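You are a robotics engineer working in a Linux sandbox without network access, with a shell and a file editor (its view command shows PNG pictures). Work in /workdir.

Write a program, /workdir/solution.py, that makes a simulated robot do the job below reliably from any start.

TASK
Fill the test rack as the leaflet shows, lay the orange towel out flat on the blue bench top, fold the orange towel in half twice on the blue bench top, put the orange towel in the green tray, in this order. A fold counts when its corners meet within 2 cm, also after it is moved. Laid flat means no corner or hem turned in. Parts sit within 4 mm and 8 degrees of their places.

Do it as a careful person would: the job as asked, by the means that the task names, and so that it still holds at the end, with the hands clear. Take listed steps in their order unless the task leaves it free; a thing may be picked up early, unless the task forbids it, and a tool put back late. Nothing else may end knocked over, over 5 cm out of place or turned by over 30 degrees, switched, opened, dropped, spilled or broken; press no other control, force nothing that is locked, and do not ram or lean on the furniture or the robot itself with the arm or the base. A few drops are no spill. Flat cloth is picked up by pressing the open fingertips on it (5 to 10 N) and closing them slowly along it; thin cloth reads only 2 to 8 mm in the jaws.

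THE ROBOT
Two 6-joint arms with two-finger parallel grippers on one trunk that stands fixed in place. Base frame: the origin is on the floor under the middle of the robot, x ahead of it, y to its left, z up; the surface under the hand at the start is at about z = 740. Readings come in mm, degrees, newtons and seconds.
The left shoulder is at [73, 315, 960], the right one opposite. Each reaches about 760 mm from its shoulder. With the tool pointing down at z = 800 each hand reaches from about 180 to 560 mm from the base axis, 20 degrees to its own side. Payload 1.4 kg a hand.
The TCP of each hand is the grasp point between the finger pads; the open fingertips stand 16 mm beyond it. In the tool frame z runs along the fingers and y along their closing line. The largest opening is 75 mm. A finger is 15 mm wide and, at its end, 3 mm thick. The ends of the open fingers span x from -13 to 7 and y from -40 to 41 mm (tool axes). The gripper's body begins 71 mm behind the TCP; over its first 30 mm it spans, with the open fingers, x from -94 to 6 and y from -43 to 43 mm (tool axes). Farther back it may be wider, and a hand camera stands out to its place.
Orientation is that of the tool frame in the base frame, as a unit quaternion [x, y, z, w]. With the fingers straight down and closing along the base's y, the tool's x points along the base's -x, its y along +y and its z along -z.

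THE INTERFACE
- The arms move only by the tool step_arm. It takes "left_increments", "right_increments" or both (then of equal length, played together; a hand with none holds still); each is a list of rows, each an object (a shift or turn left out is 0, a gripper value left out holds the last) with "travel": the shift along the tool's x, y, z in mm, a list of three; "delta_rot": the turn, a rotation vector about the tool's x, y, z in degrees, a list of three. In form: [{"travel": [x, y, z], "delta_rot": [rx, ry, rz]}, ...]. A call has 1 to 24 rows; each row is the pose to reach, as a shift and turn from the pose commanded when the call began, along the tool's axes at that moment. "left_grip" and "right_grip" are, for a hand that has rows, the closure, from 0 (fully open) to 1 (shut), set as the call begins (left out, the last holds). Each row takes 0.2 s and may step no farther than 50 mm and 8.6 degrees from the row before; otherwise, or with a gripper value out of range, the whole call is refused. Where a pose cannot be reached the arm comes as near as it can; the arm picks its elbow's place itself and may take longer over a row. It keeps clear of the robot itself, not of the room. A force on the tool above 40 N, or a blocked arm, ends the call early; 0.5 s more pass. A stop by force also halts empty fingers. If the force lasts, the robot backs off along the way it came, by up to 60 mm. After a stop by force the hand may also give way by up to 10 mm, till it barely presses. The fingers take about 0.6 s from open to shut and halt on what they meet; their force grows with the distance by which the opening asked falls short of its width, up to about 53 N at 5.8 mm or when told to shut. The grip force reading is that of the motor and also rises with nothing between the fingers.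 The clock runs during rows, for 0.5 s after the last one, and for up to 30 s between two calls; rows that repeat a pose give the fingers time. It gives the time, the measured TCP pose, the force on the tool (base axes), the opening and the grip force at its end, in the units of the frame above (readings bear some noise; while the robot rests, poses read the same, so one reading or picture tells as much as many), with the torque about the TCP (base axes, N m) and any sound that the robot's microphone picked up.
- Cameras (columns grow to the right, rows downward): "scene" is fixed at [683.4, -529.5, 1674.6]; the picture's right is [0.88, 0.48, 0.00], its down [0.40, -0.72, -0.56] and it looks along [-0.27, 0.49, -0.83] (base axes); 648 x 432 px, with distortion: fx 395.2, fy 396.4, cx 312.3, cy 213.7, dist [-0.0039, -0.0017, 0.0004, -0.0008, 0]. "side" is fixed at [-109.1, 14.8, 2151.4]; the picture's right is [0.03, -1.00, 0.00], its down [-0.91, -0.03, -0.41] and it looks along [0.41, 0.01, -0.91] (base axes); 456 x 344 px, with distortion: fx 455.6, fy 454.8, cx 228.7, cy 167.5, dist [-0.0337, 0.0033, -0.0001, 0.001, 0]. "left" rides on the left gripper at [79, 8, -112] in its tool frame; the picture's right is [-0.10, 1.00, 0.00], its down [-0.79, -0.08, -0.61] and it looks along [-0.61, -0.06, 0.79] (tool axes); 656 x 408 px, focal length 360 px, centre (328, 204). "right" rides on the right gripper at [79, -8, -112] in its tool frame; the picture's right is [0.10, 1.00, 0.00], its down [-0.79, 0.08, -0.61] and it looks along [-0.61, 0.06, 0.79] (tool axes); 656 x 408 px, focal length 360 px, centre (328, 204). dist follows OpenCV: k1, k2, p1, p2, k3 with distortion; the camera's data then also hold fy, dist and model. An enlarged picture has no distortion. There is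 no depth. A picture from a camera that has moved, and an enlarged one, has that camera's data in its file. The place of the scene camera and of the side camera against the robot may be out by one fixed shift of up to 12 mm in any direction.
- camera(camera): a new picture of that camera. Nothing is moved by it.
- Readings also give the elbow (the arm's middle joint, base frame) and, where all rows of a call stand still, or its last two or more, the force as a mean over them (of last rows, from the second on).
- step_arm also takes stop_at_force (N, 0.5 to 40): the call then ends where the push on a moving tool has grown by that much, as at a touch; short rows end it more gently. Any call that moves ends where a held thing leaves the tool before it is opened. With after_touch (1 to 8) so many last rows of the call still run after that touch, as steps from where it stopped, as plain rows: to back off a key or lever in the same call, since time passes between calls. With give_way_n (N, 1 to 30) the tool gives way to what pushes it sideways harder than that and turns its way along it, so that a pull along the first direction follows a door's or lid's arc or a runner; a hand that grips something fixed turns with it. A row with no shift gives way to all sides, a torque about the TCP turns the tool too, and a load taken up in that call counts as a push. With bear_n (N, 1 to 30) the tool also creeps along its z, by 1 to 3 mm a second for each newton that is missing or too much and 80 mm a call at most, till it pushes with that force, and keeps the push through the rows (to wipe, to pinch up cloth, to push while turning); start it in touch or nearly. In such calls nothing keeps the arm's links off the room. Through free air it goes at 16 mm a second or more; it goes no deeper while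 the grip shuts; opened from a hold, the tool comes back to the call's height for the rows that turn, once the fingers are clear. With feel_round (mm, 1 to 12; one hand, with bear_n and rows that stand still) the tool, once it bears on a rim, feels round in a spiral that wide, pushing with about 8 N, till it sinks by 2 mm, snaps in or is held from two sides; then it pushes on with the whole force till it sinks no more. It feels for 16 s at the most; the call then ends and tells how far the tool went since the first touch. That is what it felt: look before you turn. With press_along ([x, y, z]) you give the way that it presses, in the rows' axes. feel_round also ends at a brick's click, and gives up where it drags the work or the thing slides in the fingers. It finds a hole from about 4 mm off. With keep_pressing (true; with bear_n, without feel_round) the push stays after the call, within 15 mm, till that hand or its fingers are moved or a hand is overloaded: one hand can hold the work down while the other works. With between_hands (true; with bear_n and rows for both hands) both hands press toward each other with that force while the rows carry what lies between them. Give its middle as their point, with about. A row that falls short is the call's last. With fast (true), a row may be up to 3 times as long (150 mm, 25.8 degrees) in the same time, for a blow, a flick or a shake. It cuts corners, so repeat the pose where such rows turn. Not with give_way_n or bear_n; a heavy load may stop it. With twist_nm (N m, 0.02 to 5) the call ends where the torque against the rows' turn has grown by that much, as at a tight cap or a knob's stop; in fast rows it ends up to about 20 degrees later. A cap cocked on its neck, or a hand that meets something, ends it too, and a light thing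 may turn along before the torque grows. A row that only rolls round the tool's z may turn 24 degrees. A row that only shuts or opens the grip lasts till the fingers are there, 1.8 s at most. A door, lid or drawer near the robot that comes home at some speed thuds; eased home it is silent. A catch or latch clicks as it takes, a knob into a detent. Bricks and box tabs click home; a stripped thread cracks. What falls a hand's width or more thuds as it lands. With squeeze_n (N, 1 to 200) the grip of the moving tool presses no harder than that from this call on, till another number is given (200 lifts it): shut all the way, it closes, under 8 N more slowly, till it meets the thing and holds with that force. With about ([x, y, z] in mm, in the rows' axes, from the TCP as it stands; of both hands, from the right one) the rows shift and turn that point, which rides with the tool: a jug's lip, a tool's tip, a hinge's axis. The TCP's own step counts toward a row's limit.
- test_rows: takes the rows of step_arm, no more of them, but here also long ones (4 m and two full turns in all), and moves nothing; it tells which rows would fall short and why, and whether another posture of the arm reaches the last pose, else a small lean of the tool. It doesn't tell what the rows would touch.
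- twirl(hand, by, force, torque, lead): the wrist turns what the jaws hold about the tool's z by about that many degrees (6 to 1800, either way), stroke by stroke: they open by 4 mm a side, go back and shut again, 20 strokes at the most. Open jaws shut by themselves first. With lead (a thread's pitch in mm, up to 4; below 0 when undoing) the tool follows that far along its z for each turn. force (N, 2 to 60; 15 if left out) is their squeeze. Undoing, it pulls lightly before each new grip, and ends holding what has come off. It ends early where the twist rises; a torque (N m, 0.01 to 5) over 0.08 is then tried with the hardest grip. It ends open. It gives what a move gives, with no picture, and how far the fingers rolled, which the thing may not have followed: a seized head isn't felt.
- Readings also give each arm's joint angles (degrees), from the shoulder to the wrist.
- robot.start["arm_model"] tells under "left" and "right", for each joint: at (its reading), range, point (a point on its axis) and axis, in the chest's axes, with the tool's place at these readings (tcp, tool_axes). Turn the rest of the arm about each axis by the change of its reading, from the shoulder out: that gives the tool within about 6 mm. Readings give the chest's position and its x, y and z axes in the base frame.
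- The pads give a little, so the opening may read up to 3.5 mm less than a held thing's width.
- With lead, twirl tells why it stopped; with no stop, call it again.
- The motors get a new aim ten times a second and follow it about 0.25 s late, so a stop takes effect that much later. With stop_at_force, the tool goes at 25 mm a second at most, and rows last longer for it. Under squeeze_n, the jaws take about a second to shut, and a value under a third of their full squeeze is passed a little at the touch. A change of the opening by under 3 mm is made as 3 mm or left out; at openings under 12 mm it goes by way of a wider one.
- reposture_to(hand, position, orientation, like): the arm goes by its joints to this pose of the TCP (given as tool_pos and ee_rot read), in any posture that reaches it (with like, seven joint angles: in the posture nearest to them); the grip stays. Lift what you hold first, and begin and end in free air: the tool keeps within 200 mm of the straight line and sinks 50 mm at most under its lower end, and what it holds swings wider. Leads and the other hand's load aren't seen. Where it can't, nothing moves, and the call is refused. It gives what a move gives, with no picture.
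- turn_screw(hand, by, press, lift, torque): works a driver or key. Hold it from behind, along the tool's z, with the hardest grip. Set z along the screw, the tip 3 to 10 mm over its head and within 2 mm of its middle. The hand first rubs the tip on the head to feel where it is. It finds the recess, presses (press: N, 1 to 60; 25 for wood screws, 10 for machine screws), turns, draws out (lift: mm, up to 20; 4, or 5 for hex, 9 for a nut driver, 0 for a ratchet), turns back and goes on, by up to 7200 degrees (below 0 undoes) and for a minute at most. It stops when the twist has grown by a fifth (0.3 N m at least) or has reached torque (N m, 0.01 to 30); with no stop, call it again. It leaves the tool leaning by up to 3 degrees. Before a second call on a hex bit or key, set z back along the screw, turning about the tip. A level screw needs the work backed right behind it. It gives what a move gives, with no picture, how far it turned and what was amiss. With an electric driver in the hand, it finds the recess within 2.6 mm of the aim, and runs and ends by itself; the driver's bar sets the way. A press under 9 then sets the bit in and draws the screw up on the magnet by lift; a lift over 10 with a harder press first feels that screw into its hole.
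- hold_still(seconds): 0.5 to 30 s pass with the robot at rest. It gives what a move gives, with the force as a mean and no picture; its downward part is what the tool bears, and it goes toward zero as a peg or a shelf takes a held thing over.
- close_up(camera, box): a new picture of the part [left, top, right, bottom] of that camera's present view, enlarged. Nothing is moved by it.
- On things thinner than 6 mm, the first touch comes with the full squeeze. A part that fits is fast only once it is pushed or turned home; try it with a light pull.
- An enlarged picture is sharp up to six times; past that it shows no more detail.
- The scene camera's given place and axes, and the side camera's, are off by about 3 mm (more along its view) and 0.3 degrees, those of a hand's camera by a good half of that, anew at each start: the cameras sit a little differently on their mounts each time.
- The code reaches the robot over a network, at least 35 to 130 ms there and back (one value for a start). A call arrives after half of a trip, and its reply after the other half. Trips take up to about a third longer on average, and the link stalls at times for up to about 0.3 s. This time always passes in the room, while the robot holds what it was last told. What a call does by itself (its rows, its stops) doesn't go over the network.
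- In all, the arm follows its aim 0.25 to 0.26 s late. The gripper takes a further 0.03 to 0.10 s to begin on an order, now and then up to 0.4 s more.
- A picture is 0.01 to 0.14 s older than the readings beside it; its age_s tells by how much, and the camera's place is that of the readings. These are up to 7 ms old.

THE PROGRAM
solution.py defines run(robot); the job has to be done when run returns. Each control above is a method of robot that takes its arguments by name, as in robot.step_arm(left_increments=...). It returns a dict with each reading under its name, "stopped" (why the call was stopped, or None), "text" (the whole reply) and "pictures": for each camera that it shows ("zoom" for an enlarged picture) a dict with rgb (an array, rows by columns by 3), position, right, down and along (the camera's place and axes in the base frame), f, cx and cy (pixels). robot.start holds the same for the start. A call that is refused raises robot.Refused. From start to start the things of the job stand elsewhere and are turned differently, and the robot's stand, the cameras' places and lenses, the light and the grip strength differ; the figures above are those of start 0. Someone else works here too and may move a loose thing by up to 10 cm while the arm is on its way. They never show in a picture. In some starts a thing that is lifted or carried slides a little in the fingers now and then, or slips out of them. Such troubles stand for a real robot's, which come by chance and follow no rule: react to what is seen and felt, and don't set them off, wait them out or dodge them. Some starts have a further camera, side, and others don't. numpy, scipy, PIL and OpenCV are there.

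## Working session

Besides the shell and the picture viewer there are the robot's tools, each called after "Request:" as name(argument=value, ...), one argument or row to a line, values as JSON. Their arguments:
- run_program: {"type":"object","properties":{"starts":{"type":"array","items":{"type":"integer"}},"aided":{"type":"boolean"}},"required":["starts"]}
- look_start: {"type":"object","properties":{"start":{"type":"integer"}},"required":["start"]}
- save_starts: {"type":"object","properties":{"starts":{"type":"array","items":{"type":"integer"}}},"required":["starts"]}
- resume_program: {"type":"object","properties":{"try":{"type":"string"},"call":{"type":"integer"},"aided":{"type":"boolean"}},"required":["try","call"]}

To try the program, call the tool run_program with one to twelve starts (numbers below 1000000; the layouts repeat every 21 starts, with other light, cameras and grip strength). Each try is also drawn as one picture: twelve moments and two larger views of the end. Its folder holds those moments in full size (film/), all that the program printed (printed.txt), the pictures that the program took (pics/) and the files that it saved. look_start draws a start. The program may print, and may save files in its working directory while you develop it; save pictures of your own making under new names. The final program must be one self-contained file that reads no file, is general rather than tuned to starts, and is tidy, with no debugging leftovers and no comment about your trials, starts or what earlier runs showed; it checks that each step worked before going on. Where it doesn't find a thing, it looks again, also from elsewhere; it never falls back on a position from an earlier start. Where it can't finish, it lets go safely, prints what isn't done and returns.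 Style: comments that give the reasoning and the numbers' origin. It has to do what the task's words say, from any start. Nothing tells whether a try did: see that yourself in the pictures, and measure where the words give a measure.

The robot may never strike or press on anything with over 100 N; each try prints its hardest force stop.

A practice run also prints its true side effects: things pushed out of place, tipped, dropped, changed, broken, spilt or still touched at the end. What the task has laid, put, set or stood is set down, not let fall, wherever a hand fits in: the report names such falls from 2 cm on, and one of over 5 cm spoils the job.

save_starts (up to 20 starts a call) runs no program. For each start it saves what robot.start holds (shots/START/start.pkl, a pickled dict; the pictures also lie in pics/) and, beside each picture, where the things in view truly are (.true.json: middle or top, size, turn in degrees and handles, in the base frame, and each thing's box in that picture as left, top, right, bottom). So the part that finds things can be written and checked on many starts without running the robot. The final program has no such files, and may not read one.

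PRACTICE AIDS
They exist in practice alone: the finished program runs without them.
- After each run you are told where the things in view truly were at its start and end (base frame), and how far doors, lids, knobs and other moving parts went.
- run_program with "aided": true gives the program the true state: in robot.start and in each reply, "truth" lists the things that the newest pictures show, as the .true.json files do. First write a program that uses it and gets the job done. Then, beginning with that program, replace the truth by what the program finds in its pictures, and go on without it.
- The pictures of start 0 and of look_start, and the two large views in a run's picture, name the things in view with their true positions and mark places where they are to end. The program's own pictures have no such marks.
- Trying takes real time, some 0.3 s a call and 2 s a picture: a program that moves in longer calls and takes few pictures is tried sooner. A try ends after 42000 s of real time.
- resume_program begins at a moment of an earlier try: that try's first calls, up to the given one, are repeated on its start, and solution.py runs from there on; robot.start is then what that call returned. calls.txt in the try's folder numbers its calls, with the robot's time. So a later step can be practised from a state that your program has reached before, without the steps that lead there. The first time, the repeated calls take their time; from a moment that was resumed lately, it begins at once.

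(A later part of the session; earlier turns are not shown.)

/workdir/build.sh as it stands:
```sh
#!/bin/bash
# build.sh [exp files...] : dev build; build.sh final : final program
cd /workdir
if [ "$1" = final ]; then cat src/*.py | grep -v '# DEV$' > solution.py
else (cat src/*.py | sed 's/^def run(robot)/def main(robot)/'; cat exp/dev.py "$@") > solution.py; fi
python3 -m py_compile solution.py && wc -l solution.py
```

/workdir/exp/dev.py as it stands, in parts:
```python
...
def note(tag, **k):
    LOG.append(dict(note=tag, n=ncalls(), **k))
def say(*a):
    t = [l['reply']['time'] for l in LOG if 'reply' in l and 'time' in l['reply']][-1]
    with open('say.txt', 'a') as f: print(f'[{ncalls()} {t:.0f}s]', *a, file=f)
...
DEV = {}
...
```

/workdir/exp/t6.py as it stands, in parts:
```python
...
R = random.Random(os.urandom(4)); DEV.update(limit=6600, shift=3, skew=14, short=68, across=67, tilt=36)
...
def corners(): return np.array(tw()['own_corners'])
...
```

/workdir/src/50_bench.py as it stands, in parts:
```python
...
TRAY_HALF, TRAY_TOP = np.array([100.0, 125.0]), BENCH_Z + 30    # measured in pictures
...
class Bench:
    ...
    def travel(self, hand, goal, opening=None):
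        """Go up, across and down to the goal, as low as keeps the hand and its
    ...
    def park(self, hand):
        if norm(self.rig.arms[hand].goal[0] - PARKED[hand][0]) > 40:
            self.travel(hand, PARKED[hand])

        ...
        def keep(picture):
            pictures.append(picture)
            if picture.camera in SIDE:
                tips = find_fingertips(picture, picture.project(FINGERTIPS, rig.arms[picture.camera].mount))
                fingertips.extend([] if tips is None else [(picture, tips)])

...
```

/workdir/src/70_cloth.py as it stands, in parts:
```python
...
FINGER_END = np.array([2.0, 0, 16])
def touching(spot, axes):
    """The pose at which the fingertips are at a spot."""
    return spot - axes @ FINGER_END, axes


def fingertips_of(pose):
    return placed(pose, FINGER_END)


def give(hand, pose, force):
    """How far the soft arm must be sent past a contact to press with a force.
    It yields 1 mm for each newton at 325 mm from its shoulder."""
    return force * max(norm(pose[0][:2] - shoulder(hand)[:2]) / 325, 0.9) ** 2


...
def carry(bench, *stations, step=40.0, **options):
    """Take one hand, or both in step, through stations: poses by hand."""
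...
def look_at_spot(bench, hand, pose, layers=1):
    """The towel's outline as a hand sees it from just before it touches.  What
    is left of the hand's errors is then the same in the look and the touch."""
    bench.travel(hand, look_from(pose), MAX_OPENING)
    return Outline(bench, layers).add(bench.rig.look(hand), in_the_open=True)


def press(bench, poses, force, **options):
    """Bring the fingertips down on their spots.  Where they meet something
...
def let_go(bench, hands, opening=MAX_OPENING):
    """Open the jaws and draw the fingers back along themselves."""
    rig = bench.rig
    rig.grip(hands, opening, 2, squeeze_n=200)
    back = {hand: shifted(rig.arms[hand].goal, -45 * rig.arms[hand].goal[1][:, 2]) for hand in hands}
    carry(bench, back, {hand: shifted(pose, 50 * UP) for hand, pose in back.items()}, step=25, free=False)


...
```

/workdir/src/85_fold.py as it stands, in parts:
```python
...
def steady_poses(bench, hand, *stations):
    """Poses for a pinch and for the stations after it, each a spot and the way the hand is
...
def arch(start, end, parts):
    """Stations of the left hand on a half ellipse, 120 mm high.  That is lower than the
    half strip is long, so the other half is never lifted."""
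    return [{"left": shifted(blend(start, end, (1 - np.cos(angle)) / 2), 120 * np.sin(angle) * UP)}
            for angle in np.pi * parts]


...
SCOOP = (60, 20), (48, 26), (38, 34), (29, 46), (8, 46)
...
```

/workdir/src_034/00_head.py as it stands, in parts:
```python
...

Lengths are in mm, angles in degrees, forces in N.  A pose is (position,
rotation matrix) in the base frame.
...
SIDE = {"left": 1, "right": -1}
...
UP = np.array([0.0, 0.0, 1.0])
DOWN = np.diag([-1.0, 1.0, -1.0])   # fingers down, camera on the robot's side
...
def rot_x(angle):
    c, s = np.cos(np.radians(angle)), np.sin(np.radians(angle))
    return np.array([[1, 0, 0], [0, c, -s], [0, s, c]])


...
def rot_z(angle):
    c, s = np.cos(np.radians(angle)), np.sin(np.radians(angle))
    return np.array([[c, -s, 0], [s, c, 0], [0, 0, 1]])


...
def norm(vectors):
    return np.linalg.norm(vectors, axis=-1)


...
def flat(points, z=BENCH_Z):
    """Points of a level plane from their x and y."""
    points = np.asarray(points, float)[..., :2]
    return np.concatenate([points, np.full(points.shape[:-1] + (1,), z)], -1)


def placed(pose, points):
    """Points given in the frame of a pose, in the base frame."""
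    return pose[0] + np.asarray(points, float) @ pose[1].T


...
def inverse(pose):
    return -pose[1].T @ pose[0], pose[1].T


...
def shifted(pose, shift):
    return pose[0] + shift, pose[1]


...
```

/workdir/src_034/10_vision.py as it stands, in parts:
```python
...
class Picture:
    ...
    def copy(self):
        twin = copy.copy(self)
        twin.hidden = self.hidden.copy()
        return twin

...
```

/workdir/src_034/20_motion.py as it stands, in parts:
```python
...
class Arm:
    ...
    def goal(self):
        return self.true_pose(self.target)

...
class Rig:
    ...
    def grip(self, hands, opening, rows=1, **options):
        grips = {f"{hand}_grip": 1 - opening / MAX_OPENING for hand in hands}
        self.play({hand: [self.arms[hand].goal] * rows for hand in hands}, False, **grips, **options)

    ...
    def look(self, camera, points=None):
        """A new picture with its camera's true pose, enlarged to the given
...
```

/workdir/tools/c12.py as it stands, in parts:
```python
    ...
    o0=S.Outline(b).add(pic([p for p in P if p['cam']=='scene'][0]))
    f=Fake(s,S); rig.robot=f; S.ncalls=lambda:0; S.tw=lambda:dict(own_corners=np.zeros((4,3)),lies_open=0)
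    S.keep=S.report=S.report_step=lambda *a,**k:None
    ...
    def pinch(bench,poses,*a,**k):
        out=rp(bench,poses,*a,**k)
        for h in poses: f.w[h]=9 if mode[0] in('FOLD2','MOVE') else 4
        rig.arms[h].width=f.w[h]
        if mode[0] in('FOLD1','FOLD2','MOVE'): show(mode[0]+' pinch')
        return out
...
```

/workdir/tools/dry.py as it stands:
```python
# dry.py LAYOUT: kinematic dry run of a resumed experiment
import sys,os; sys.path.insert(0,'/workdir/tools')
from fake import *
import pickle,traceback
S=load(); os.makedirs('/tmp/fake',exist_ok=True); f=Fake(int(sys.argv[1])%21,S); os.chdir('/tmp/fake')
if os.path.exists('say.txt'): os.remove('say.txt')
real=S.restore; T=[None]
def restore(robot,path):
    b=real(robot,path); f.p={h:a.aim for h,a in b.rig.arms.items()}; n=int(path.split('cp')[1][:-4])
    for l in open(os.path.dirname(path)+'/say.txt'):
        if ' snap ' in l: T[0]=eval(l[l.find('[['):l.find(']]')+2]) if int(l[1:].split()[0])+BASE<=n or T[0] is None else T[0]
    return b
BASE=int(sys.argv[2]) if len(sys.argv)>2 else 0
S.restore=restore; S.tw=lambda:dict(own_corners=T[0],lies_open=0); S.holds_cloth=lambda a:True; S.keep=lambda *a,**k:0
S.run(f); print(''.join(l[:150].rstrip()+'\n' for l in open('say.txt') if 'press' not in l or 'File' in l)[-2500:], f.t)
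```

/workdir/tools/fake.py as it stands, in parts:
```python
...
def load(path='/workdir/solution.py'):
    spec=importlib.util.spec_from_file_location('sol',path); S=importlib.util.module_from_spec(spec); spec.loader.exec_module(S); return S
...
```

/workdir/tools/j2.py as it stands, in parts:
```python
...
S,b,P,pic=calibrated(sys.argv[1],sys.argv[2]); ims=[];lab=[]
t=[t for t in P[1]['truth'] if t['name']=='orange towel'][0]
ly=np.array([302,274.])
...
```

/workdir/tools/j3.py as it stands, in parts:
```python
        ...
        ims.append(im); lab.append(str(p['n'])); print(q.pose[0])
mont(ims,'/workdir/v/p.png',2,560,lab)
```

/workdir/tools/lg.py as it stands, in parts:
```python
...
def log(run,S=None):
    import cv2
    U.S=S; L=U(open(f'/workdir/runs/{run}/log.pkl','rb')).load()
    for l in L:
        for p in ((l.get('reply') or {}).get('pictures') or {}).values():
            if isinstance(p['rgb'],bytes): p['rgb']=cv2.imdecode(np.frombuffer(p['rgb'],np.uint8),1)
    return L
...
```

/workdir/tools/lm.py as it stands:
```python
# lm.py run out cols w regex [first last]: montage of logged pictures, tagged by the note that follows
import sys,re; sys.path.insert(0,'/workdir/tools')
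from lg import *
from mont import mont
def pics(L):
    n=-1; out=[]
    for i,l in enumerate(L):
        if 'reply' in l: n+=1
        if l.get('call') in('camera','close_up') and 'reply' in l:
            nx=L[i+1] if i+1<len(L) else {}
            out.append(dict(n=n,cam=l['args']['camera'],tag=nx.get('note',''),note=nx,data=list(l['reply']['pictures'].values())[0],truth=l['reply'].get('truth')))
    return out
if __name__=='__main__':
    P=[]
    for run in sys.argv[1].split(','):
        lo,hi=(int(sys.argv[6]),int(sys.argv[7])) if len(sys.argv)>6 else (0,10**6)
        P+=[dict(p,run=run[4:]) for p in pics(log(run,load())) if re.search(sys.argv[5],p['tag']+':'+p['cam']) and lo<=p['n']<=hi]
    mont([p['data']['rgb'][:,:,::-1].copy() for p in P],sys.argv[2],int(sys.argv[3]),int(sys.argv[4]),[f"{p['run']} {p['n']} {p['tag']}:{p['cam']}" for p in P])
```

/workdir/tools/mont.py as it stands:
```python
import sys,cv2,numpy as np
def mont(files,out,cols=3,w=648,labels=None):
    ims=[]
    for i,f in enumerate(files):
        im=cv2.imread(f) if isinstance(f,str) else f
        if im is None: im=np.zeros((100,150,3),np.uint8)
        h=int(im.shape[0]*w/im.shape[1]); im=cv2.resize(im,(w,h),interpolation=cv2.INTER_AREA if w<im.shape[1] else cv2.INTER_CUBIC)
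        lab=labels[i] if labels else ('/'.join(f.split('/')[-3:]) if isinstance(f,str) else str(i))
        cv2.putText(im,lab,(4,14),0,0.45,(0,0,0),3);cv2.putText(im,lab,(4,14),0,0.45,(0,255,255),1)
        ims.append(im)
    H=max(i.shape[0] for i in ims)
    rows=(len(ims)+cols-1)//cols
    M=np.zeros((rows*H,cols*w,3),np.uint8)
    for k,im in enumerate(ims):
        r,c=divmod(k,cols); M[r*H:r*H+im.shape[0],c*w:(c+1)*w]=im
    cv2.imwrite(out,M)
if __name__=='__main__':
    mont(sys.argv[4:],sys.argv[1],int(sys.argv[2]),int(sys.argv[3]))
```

```bash
cd /workdir; for d in runs/034_start* runs/041_start*; do s=${d##*start}; [ $s = 127 ] && continue; echo -n "$s: "; grep -E "pinch (left|right)|cone|tips" $d/say.txt | awk '/tips/{exit} /pinch/{printf "%s c%s d%s w%s | ", $4,$6,$7,$(NF-1)} /cone/{printf "cone %s | ",$4}' | cut -c1-170; echo; done | grep -v '^$'; cd tools; python3 - <<E
from lm import *
ims=[];lab=[]
S=load()
for run in ['041_start%d'%s for s in (138,140,141,143,144,145,146,148)]:
    L=log(run,S); P=pics(L); 
    i=[k for k,l in enumerate(L) if l.get('note')=='pinch'][0]; n=L[i]['n']
    a=[p for p in P if p['n']<=n and p['cam']=='left'][-1]; b=[p for p in P if p['n']<=n and p['cam']=='right' and p['tag']=='outline' or p['n']<=n and p['cam']=='left' and p['tag']=='outline'][0]
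    for p in (a,b):
        d=p['data']; im=d['rgb'][:,:,::-1].copy()
        t=[t for t in p['truth'] if t['name']=='orange towel']
        for k,c in enumerate(t[0]['own_corners'] if t else []):
            v=np.array(c)-d['position']; z=v@d['along']; u=(int(d['cx']+d['f']*(v@d['right'])/z),int(d['cy']+d['f']*(v@d['down'])/z)); cv2.putText(im,str(k),u,0,0.8,(0,0,0),2)
        ims.append(im); lab.append(run[-3:])
mont(ims,'/workdir/v/p.png',4,480,lab)
E
```

```text
126: left c3 d27 w6.6 | left c3 d30 w3.6 | cone 360 | right c1 d29 w8.7 | 
128: left c3 d33 w8.4 | left c3 d45 w4.0 | cone 339 | right c1 d9 w7.8 | 
129: left c3 d31 w4.0 | cone 349 | right c1 d9 w2.9 | 
130: left c3 d31 w3.9 | cone 361 | right c1 d7 w3.1 | 
131: left c3 d34 w6.8 | left c3 d39 w3.4 | cone 358 | right c1 d5 w3.4 | 
132: left c3 d34 w6.5 | left c3 d45 w4.8 | cone 362 | right c1 d49 w7.4 | 
133: left c3 d37 w5.5 | cone 368 | right c1 d3 w3.7 | 
134: left c3 d30 w3.8 | cone 362 | right c1 d6 w4.0 | 
135: left c3 d18 w5.4 | cone 355 | right c1 d7 w4.6 | 
136: left c3 d31 w4.2 | cone 368 | right c1 d12 w3.2 | 
137: left c3 d36 w8.3 | left c3 d40 w8.3 | left c1 d3 w11.9 | left c1 d5 w6.1 | cone 279 | left c3 d65 w9.4 | left c0 d66 w8.6 | left c1 d49 w7.6 | left c2 d53 w6.5 | left c1 
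138: left c3 d32 w4.2 | cone 383 | right c1 d6 w3.5 | 
139: left c3 d34 w4.0 | cone 352 | right c1 d33 w7.0 | 
140: left c3 d31 w4.0 | cone 327 | right c1 d63 w7.0 | 
141: left c3 d36 w7.8 | left c3 d37 w7.4 | left c2 d3 w3.5 | cone 358 | right c0 d12 w4.3 | 
142: left c3 d33 w3.8 | cone 375 | right c1 d4 w3.4 | 
143: left c3 d32 w8.4 | left c3 d40 w6.2 | cone 365 | right c1 d45 w7.6 | 
144: left c3 d37 w4.6 | cone 382 | right c1 d5 w3.5 | 
145: left c3 d32 w7.7 | left c3 d43 w8.6 | left c2 d4 w4.2 | cone 373 | right c0 d40 w56.3 | right c0 d55 w3.8 | 
146: left c3 d36 w7.8 | left c3 d45 w4.1 | cone 353 | right c1 d17 w8.5 | 
147: left c3 d29 w4.8 | cone 373 | right c1 d1 w3.5 | 
148: left c3 d33 w6.6 | left c3 d35 w6.6 | left c0 d0 w3.1 | cone 249 | left c1 d21 w9.4 | left c1 d39 w7.0 | left c0 d59 w10.5 | left c0 d39 w9.0 | left c0 d67 w4.7 | cone 32
149: left c3 d32 w8.5 | left c3 d37 w6.7 | left c0 d81 w7.4 | left c0 d78 w7.8 | left c1 d18 w4.8 | cone 377 | right c3 d10 w4.1 | Traceback (most recent call last):
  File "<stdin>", line 12, in <module>
NameError: name 'cv2' is not defined
```

View /workdir/v/p.png

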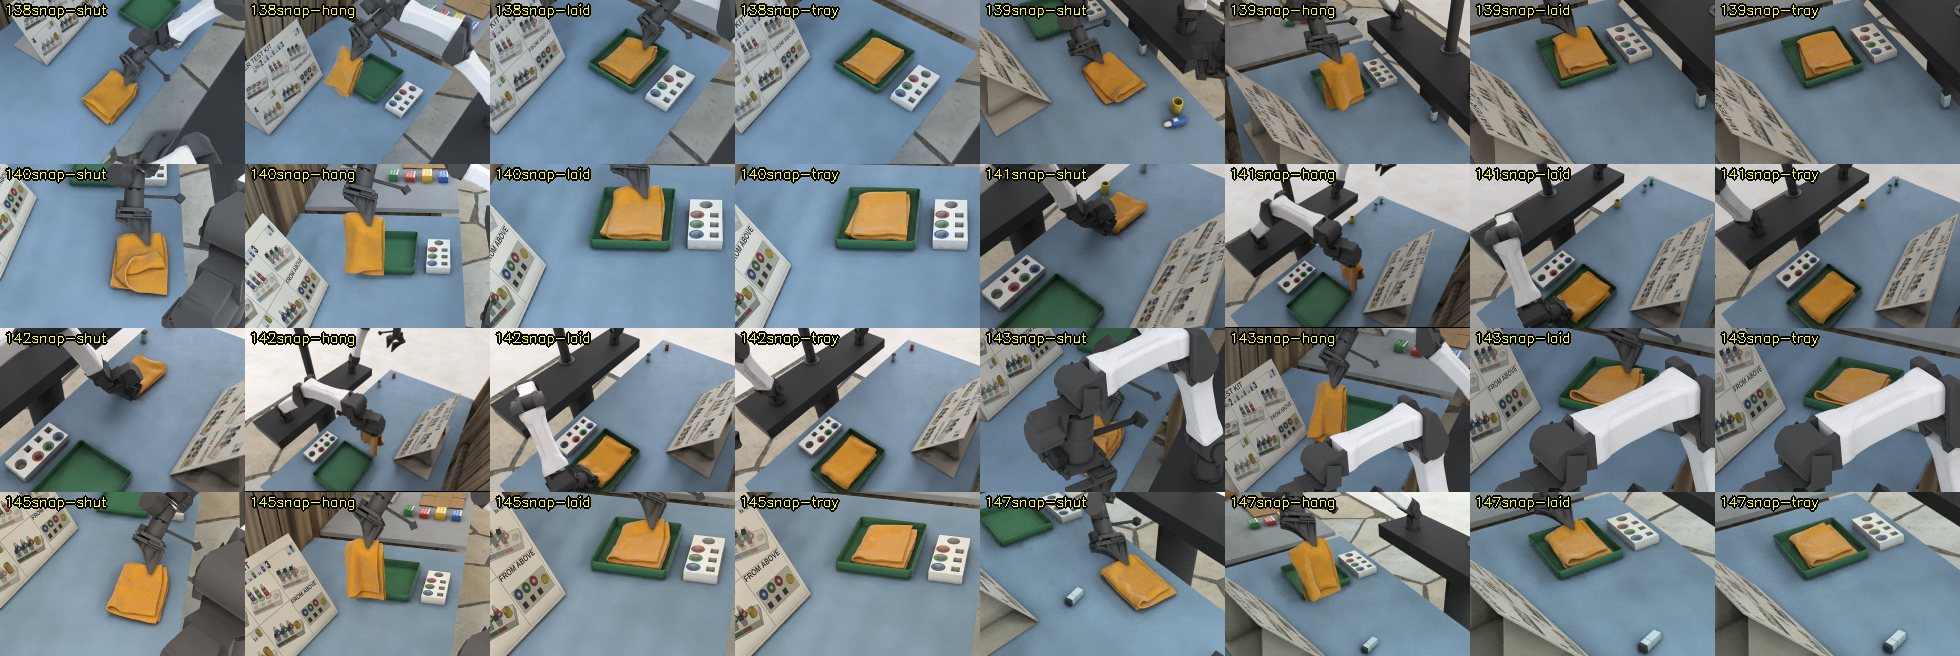

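```bash
cd /workdir; sed -n '/\[229 /,/\[241 /p' runs/041_start138/say.txt | cut -c1-200 | head -14; echo; grep -A6 -m1 "STEP put" runs/041_start149/say.txt | cut -c1-200; echo; grep -A5 -m1 "turning" runs/041_start139/say.txt | cut -c1-200; echo; grep -h "\] pin \|snap shut" runs/041_start*/say.txt | cut -c1-140; grep -B12 "RECT fold1" runs/041_start144/say.txt | cut -c1-220; grep -h -A3 "turning" runs/041_start1*/say.txt | grep "closed\|press" | cut -c1-120
```

```text
[289 604s] STEP putting the towel in the tray 3 14 68
[291 608s] tray [ 478. -199.  740.] 0.0 [193. 243.]
[293 613s] TROUBLE the towel is not where it was seen
[307 641s] STEP putting the towel in the tray 3 14 68
[309 645s] tray [ 479. -199.  740.] 0.0 [191. 243.]
[311 649s] TROUBLE the towel is not where it was seen
[325 678s] STEP putting the towel in the tray 3 14 68

[209 457s] turning [305.5  29.5] [304.4  30.8] true [[306, 421, 743], [312, 28, 743], [302, 31, 751], [299, 424, 749]]
[210 461s]   press [('left', 7.9, 13, array([ 0.4, -1.6,  6.5]))]
[211 463s]   press [('left', 12.1, 13, array([-0.4, -0.8,  7.9]))]
[212 466s]   closed [('left', 5.8, 54.7)]
[213 468s] TROUBLE the left hand does not catch both layers
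[226 491s] STEP the second fold 3 14 68

[234 472s] pin [402.7  83.8 750.7] [402.9 101.7 750.7]
[260 522s] pin [406.8  81.9 750.7] [406.4  97.9 750.7]
[268 533s] snap shut [[371, 275, 743], [375, 275, 764], [371, 292, 750], [362, 280, 749]] 0.26 w [74.9, 10.9] wall 2466
[262 561s] pin [358.1 189.2 750.7] [355.8 204.4 750.7]
[270 573s] snap shut [[305, 377, 743], [282, 367, 763], [276, 385, 750], [299, 380, 748]] 0.27 w [74.6, 9.0] wall 2550
[396 833s] pin [349.5 111.9 750.7] [349.2 133.7 750.7]
[404 845s] snap shut [[325, 303, 743], [334, 191, 766], [305, 323, 750], [309, 309, 747]] 0.25 w [75.0, 10.9] wall 4525
[295 624s] pin [327.3  89.7 750.7] [327.5 101.6 750.7]
[303 636s] snap shut [[295, 299, 746], [299, 279, 748], [311, 278, 743], [295, 281, 759]] 0.26 w [74.9, 10.9] wall 2992
[296 620s] pin [338.   89.8 750.7] [338.  101.8 750.7]
[304 632s] snap shut [[314, 282, 743], [297, 290, 762], [296, 304, 754], [301, 289, 746]] 0.26 w [74.9, 11.0] wall 3126
[302 614s] pin [371.4  93.6 750.7] [371.2  99.6 750.7]
[310 626s] snap shut [[336, 281, 743], [355, 182, 765], [336, 317, 743], [323, 288, 750]] 0.26 w [74.8, 6.2] wall 3063
[317 662s] pin [402.2  77.7 750.7] [402.5 101.7 750.7]
[325 673s] snap shut [[368, 295, 754], [362, 281, 743], [377, 276, 743], [374, 280, 762]] 0.25 w [74.9, 9.0] wall 3456
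[251 492s] pin [355.   81.8 750.7] [355.   93.8 750.7]
[259 504s] snap shut [[329, 271, 743], [327, 274, 760], [317, 292, 748], [314, 275, 745]] 0.26 w [75.0, 9.0] wall 2478
[312 632s] hem [283.5 330.5] [562.5 329. ] bow 0 true [[281, 329, 743], [283, -70, 743], [560, -69, 746], [560, 329, 743]]
[315 639s] hem [281.5 330.5] [555.  330.5] bow -2 true [[281, 329, 743], [283, -70, 743], [560, -69, 746], [560, 329, 743]]
[315 639s] hem [283.5 330.5] [562.5 329. ] bow 0 true [[281, 329, 743], [283, -70, 743], [560, -69, 746], [560, 329, 743]]
[315 639s] hem [557.  -64.5] [289.  -66.5] bow 0 true [[281, 329, 743], [283, -70, 743], [560, -69, 746], [560, 329, 743]]
[318 647s] hem [560.5 -64.5] [281.7 -64.3] bow -2 true [[281, 329, 743], [283, -70, 743], [560, -69, 746], [560, 329, 743]]
[318 647s] hem [557.  -64.5] [289.  -66.5] bow 0 true [[281, 329, 743], [283, -70, 743], [560, -69, 746], [560, 329, 743]]
[319 650s]   press [('left', 5.7, 9, array([-1.1, -1.5,  6.5])), ('right', 12.6, 14, array([1.1, 1.1, 7.3]))]
[320 652s]   press [('left', 8.9, 9, array([-0.5, -0.9,  8.3])), ('right', 14.0, 14, array([-2.3, -0.6,  7.7]))]
[321 655s]   closed [('left', 4.4, 52.8), ('right', 4.4, 58.7)]
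[324 661s] snap hang [[251, 337, 801], [233, -58, 780], [262, -81, 798], [262, 309, 785]] 0.12 w [4.3, 4.3] wall 3568
[326 665s] snap laid [[328, 337, 745], [315, -60, 744], [338, -86, 743], [322, 309, 743]] 0.48 w [4.3, 4.3] wall 3624
[338 690s] snap fold1 [[329, 338, 744], [315, -58, 744], [338, -84, 743], [322, 310, 743]] 0.52 w [74.5, 56.3] wall 3710
[338 690s] RECT fold1 [387.4 129.2] 0 [152.5 423.2] area 0.53 open 0.52 top-bottom [[7, 28, 1], [-23, 26, 1]]
[202 413s]   press [('left', 19.2, 22, array([ 0.3, -0.8,  9.1]))]
[203 415s]   closed [('left', 7.7, 43.2)]
[210 461s]   press [('left', 7.9, 13, array([ 0.4, -1.6,  6.5]))]
[211 463s]   press [('left', 12.1, 13, array([-0.4, -0.8,  7.9]))]
[212 466s]   closed [('left', 5.8, 54.7)]
[229 499s]   press [('left', 9.0, 15, array([ 0.8, -0.9,  7.4]))]
[230 500s]   press [('left', 13.8, 15, array([-1.2, -0.3,  8.9]))]
[231 504s]   closed [('left', 7.4, 45.3)]
[363 770s]   press [('left', 13.8, 18, array([ 1.8, -1.8,  7.5]))]
[364 772s]   press [('left', 17.6, 18, array([ 3.4, -3.5,  9.1]))]
[365 775s]   closed [('left', 9.8, 37.7)]
[261 558s]   press [('left', 14.9, 19, array([-1.8,  0.3,  7.1]))]
[262 561s]   closed [('left', 10.1, 41.1)]
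[262 554s]   press [('left', 15.8, 19, array([-2. ,  2.6,  7.5]))]
[263 558s]   closed [('left', 9.9, 40.4)]
[272 562s]   press [('left', 16.0, 21, array([-0.9,  0.9,  7.9]))]
[273 565s]   closed [('left', 7.8, 44.8)]
[285 602s]   press [('left', 18.9, 23, array([ 5.1, -6. , 10.6]))]
[286 606s]   closed [('left', 7.4, 47.2)]
[220 439s]   press [('left', 14.7, 20, array([-2.8,  3.5,  8. ]))]
[221 440s]   press [('left', 19.3, 20, array([ 0.1, -0.2,  9.3]))]
[222 443s]   closed [('left', 10.5, 37.4)]
[340 732s]   press [('left', 19.9, 26, array([-2.7,  1.3, 10.1]))]
[341 735s]   closed [('left', 7.0, 42.8)]
[261 554s]   press [('left', 10.1, 15, array([ 0.6, -0.9,  7.1]))]
[262 555s]   press [('left', 14.8, 15, array([-1.1,  0.3,  8.2]))]
[263 558s]   closed [('left', 10.4, 38.0)]
```

```bash
cd /workdir/tools; python3 - <<E
from lm import *
import cv2
ims=[];lab=[]
S=load()
for s in (138,148,143,145,147,142):
    P=pics(log('041_start%d'%s,S)); p=[p for p in P if p['tag']=='outline' and p['cam']=='left']
    L=log('041_start%d'%s,S); n=[l['n'] for l in L if l.get('note')=='top'][0]
    p=[q for q in P if q['n']==n][0]; ims.append(p['data']['rgb'][:,:,::-1].copy()); lab.append(f'{s} top')
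for s in (138,149,143,145,147,142):
    P=pics(log('041_start%d'%s,S)); i=[k for k,p in enumerate(P) if p['tag']=='tray' and k>[j for j,q in enumerate(P) if q['tag']=='snap-fold2'][0]][0]
    p=[q for q in P[i:] if q['tag']=='outline' and q['cam']=='right'][0]; ims.append(p['data']['rgb'][:,:,::-1].copy()); lab.append(f'{s} pin')
mont(ims,'/workdir/v/p.png',4,480,lab)
E
```

```text
(no output)
```

View /workdir/v/p.png

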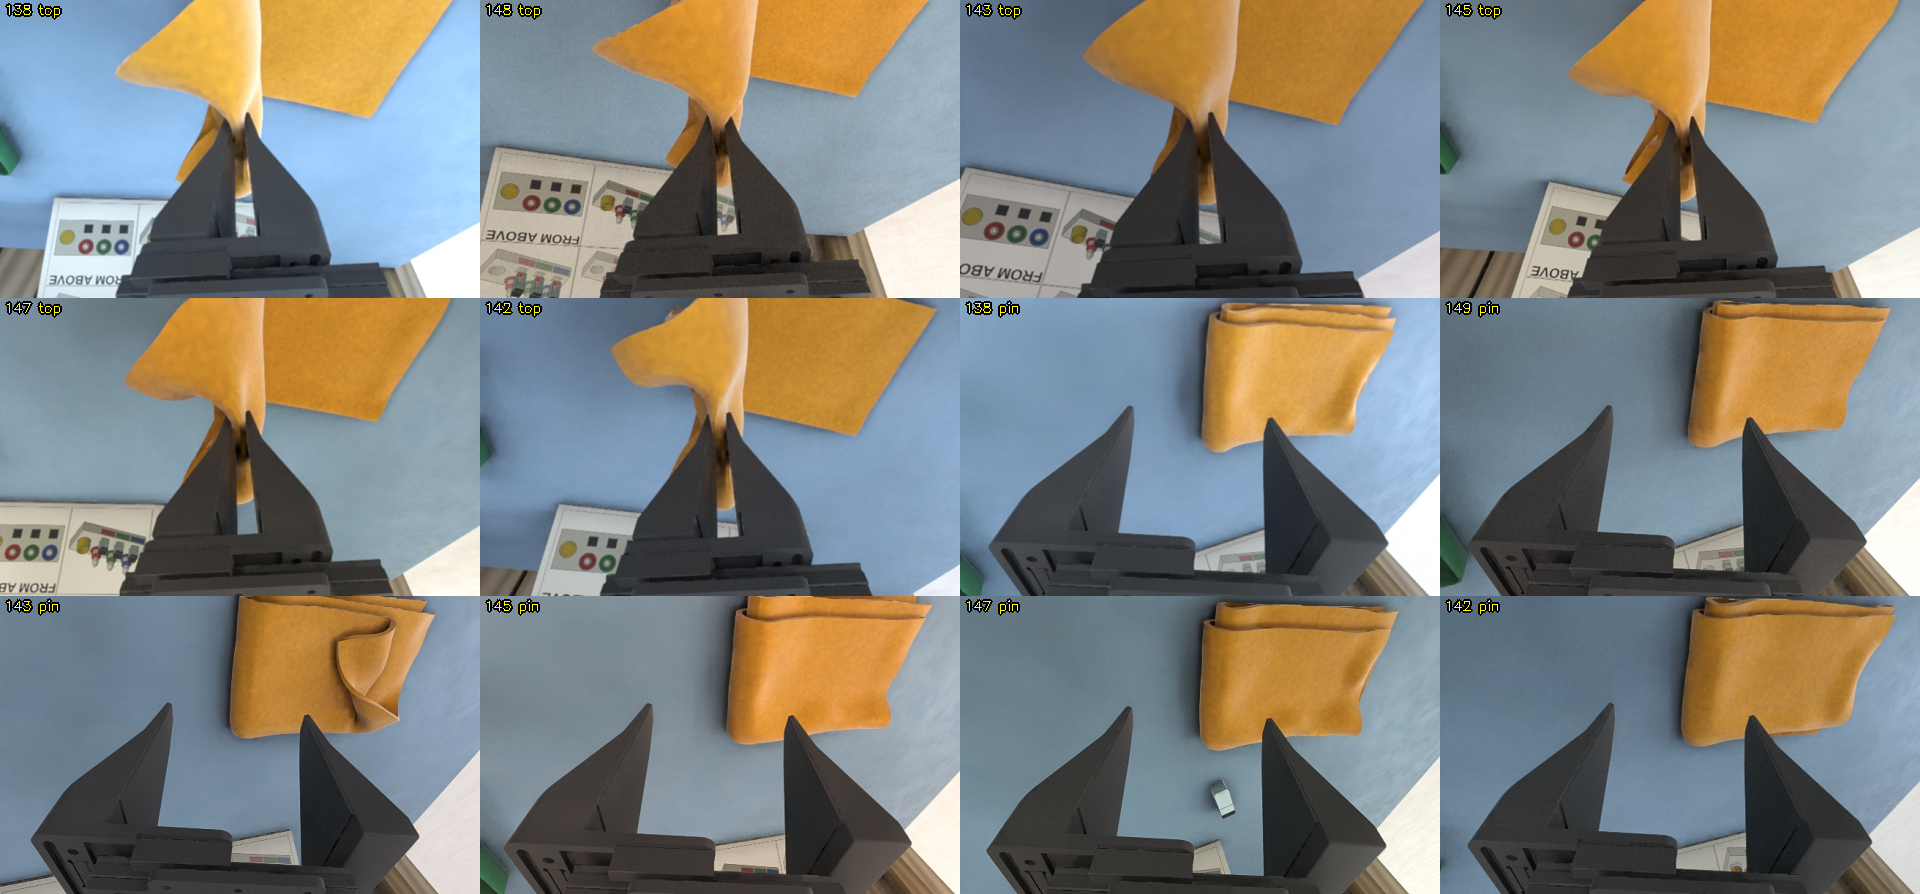

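```bash
cd /workdir; grep -A9 -m1 "\] pin " runs/041_start138/say.txt | cut -c1-220; for s in 139 140 141 142 143 145 147; do grep -A3 -m1 "\] pin " runs/041_start$s/say.txt | grep press | cut -c1-100; done; grep -h "force on the tool" runs/041_start14[12]/say.txt | cut -c1-160; cd tools; python3 - <<E
from lm import *
import numpy as np
np.set_printoptions(precision=1,suppress=True)
S=load()
for s,lo,hi in ((138,234,240),(143,302,310),(147,251,259)):
    L=log('041_start%d'%s,S); n=-1; print(s)
    for l in L:
        if 'reply' in l:
            n+=1; r=l['reply']
            if lo<n<=hi and l['call']=='step_arm':
                from scipy.spatial.transform import Rotation as R
                M=R.from_quat(r['right_ee_rot']).as_matrix(); w=r['right_grip_width']
                print(n,[np.round(np.array(r['right_tool_pos'])+M@[2,k*w/2,16]).tolist() for k in(-1,1)],w,r['right_ft_force'],r['right_gripper_force'],(r['stopped'] or '')[:20])
E
```

```text
[234 472s] pin [402.7  83.8 750.7] [402.9 101.7 750.7]
[235 476s]   press [('right', 21.1, 19, array([-0.7, -3. , 12.4]))]
[239 481s] snap scooped [[369, 264, 743], [374, 267, 764], [368, 281, 750], [359, 269, 749]] 0.27 w [74.9, 28.8] wall 2259
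[240 482s] TROUBLE a move ended early: stopped in row 2 (right hand): the force on the tool passed its limit at 40 N (the readings are from after the stop); the commanded pose is now the measured one
[256 514s] STEP putting the towel in the tray 3 14 68
[258 518s] tray [ 583. -296.  740.] 0.0 [195. 245.]
[260 522s] pin [406.8  81.9 750.7] [406.4  97.9 750.7]
[261 526s]   press [('right', 20.9, 19, array([-2.2, -5. , 13.7]))]
[265 531s] snap scooped [[368, 262, 743], [371, 261, 764], [366, 278, 750], [358, 266, 749]] 0.27 w [74.9, 29.1] wall 2451
[268 533s] snap shut [[371, 275, 743], [375, 275, 764], [371, 292, 750], [362, 280, 749]] 0.26 w [74.9, 10.9] wall 2466
[263 564s]   press [('right', 23.0, 24, array([ 0.5, -1.9, 10.3]))]
[397 836s]   press [('right', 20.1, 19, array([-2.2, -3.3, 12. ]))]
[296 628s]   press [('right', 19.0, 16, array([-3.9, -5.8, 14.3]))]
[297 624s]   press [('right', 17.6, 17, array([-1.5, -4.8, 11.8]))]
[303 618s]   press [('right', 20.3, 18, array([-2.2, -3.9, 13. ]))]
[318 665s]   press [('right', 22.7, 19, array([-5.1, -6.1, 14. ]))]
[252 496s]   press [('right', 17.7, 17, array([-2. , -4.1, 14.6]))]
[37 71s] clear [285. 493. 770.] a move ended early: stopped in row 4 (left hand): the force on the tool passed its limit at 40 N (the readings are from after th
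[50 98s] clear [258. 400. 770.] a move ended early: stopped in row 4 (left hand): the force on the tool passed its limit at 42 N (the readings are from after th
138
235 [[397.0, 78.0, 745.0], [397.0, 133.0, 767.0]] 59.8 [-0.7, -3.0, 12.4] 0.1 
236 [[398.0, 82.0, 747.0], [398.0, 124.0, 769.0]] 47.7 [1.9, -1.1, 11.6] 0.6 
237 [[402.0, 90.0, 748.0], [402.0, 122.0, 770.0]] 38.1 [1.7, -5.1, 12.1] 0.9 
238 [[410.0, 104.0, 750.0], [410.0, 123.0, 772.0]] 28.8 [-1.4, -9.0, 13.4] 0.1 
240 [[413.0, 114.0, 755.0], [413.0, 122.0, 765.0]] 12.5 [-0.7, -0.6, 0.4] 29.4 stopped in row 2 (ri
143
303 [[369.0, 71.0, 742.0], [365.0, 127.0, 762.0]] 59.7 [-2.2, -3.9, 13.0] 0.0 
304 [[369.0, 75.0, 743.0], [367.0, 119.0, 762.0]] 47.8 [2.1, -2.6, 10.7] 0.5 
305 [[372.0, 84.0, 743.0], [371.0, 116.0, 763.0]] 37.8 [1.9, -6.2, 13.2] 0.4 
306 [[378.0, 97.0, 741.0], [378.0, 117.0, 762.0]] 28.9 [-0.1, -13.5, 17.4] 0.1 
308 [[378.0, 129.0, 755.0], [377.0, 133.0, 760.0]] 6.2 [0.8, -0.5, -2.8] 50.1 
309 [[378.0, 129.0, 755.0], [377.0, 133.0, 760.0]] 6.2 [0.3, -1.0, -2.8] 49.6 
147
252 [[347.0, 61.0, 741.0], [347.0, 118.0, 761.0]] 59.8 [-2.0, -4.1, 14.6] 0.1 
253 [[349.0, 67.0, 742.0], [348.0, 111.0, 763.0]] 47.8 [2.5, -1.5, 10.6] 0.6 
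254 [[360.0, 87.0, 743.0], [360.0, 118.0, 765.0]] 37.8 [1.0, -2.4, 5.3] 0.4 
255 [[364.0, 98.0, 742.0], [363.0, 116.0, 763.0]] 27.5 [0.5, -6.8, 11.3] 0.0 
257 [[358.0, 117.0, 757.0], [358.0, 123.0, 763.0]] 9.0 [1.4, -0.1, -3.3] 37.3 
258 [[358.0, 117.0, 757.0], [358.0, 123.0, 763.0]] 9.0 [1.1, -0.8, -2.9] 37.8 
```

```bash
cd /workdir; cp -r src src_041
cat > exp/x12.py <<'E'
ORDER = [0, 3, 2, 1]
def m(tag, ref=None, box=((-40, 200), (-260, 30), (0, 40)), cam='side'):
    rig = DEV['rig']; c = corners()[ORDER]; ref = flat(c[1]) if ref is None else ref
    rig.look(cam, ref + np.array([(x, y, z) for x in box[0] for y in box[1] for z in box[2]])); note('snap-' + tag)
    c = corners()[ORDER]; say(tag, np.int32(c[1]).tolist(), 'x', np.int32(c - c[1])[:, 0], 'y', np.int32(c - c[1])[:, 1], 'z', np.int32(c[:, 2] - 740), 'm', np.int32(c[0] - c[1])[0], np.int32(c[3] - c[2])[0], [a.width for a in rig.arms.values()], 'wall', int(time.time() - DEV['t0']))
def crease(bench, outline):
    rig = bench.rig; c = corners()[ORDER]; poses = {}
    for hand, side, k in (('left', 1, 1), ('right', -1, 2)):
        guess = flat(c[k] + [130, -side * 25, 0], 752); facing = rot_z(-90 * side)
        view = look_at_spot(bench, hand, *steady_poses(bench, hand, (guess, facing)), 4); note('own')
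        front = view.border[abs(view.border[:, 1] - guess[1]) < 12, 0].max(); say('front', hand, front - c[k, 0], front - c[[0, 0, 3][k], 0])
        poses[hand] = steady_poses(bench, hand, (flat([front - 14, guess[1]], 750), facing))[0]
    box = ((-40, 200), (-420, 30), (0, 40))
    m('before', box=box)
    carry(bench, {h: shifted(p, 40 * UP) for h, p in poses.items()}, free=False, left_grip=1, right_grip=1)
    carry(bench, {h: shifted(p, -give(h, p, 4) * UP) for h, p in poses.items()}, step=15, free=False)
    say('tips', [(fingertips_of(a.pose), a.force) for a in rig.arms.values()]); m('pressed', box=box)
    carry(bench, {h: shifted(p, 60 * UP) for h, p in poses.items()}, free=False); m('creased', box=box)
    for h in SIDE:
        rig.look(h); note('own')
    for h in SIDE: bench.park(h)
def fold2(bench, short=101):
    rig, h, c = bench.rig, 'left', corners()[ORDER]; lying = flat(c[1], 750); across, along = X, Y
    to_end = lambda short, z=44: 70 * across - short * along + (z - 10) * UP
    start, end = steady_poses(bench, h, (flat([c[2, 0], c[2:, 1].mean()], 750) + 70 * across + 34 * along, np.eye(3)), (lying - 20 * along + to_end(short), np.eye(3)))
    bench.travel(h, shifted(start, 60 * UP), 75); pinch(bench, {h: start}, 56, 9)
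    carry(bench, *arch(start, end, np.linspace(0.05, 0.6, 11)), step=30, free=False); m('top')
    c = corners()[ORDER]; DEV['ref'] = lying = flat([c[1, 0], c[:2, 1].mean()], 750)
    over = lambda short, z: {h: touching(lying + to_end(short, z), end[1])}
    carry(bench, *arch(start, over(short, 44)[h], np.linspace(0.6, 1, 9)), step=30, free=False)
    carry(bench, over(80, 38), over(68, 35), step=15, free=False); rig.grip([h], 75, 2, squeeze_n=200)
    carry(bench, over(68, 80), free=False); carry(bench, over(149, 80), free=False, left_grip=1)
    carry(bench, over(146, 22), over(66, 24), over(36, 60), over(36, 140), step=15, free=False); bench.park(h); m('brushed')
def transfer(bench, off=10, inset=38):
    rig, h = bench.rig, 'right'; tray = np.array([480, -300, 740.]), np.eye(3); bench.tray = tray, TRAY_HALF, 10; arm = rig.arms[h]
    box = flat(DEV['ref'] + [68, -100, 0]), rot_z(-1); guess = placed(box, [-off, inset - 88, 21])
    def pose(pin, opening, tilt): axes = box[1] @ rot_x(tilt); return touching(pin - opening / 2 * axes[:, 1], axes @ DOWN)
    view = look_at_spot(bench, h, pose(guess, *SCOOP[0]), 2); local = placed(inverse(box), flat(view.border))
    pin = placed(box, [-off, local[abs(local[:, 0] + off) < 12, 1].min(initial=0) + inset, 21]); say('pin', pin, guess)
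    if norm(pin - guess) > 25: pin = guess
    first = pose(pin, *SCOOP[0]); press(bench, {h: first}, 5, right_grip=1 - SCOOP[0][0] / 75); sunk = arm.goal[0] - first[0]
    def tips(): return [np.int32(placed(arm.pose, FINGER_END + [0, s * arm.width / 2, 0]) - flat(pin)).tolist() for s in (-1, 1)]
    say('tips', tips(), arm.force)
    for opening, tilt in SCOOP[1:-1]:
        carry(bench, {h: shifted(pose(pin, opening, tilt), sunk)}, free=False, right_grip=1 - opening / 75); say('tips', tips(), arm.force)
    start = pose(pin, *SCOOP[-1]); carry(bench, {h: start}, free=False, right_grip=1, squeeze_n=45); rig.grip([h], 0, 3); say('tips', tips(), arm.force); m('shut')
    at = lambda x, y, z: {h: touching(placed(tray, [x - off, y, z]), rot_x(46) @ DOWN)}
    carry(bench, at(5, 330, 28), at(3, 230, 28), step=30, free=False); m('dragged'); say('grip', fingertips_of(arm.pose))
    carry(bench, at(0, 160, 52), at(0, 70, 52), step=30, free=False); m('rim')
    carry(bench, at(0, 0, 45), step=30, free=False); m('rim')
    carry(bench, at(0, -70, 28), step=30, free=False); m('laid')
    let_go(bench, [h], 45); bench.park(h); m('tray')
def main(robot):
    bench = restore(robot, '/workdir/runs/017_start115/cp175.pkl'); DEV['base'] = 175
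    crease(bench, None); fold2(bench); keep('fold2', ref=DEV['ref']); transfer(bench)
E
./build.sh exp/t6.py exp/x12.py; cd tools; timeout 300 python3 dry.py 115 2>&1 | tail -4 | cut -c1-200
```

```text
2650 solution.py
    return umr_maximum(a, axis, None, out, keepdims, initial, where)
ValueError: zero-size array to reduction operation maximum which has no identity

 6.4
```

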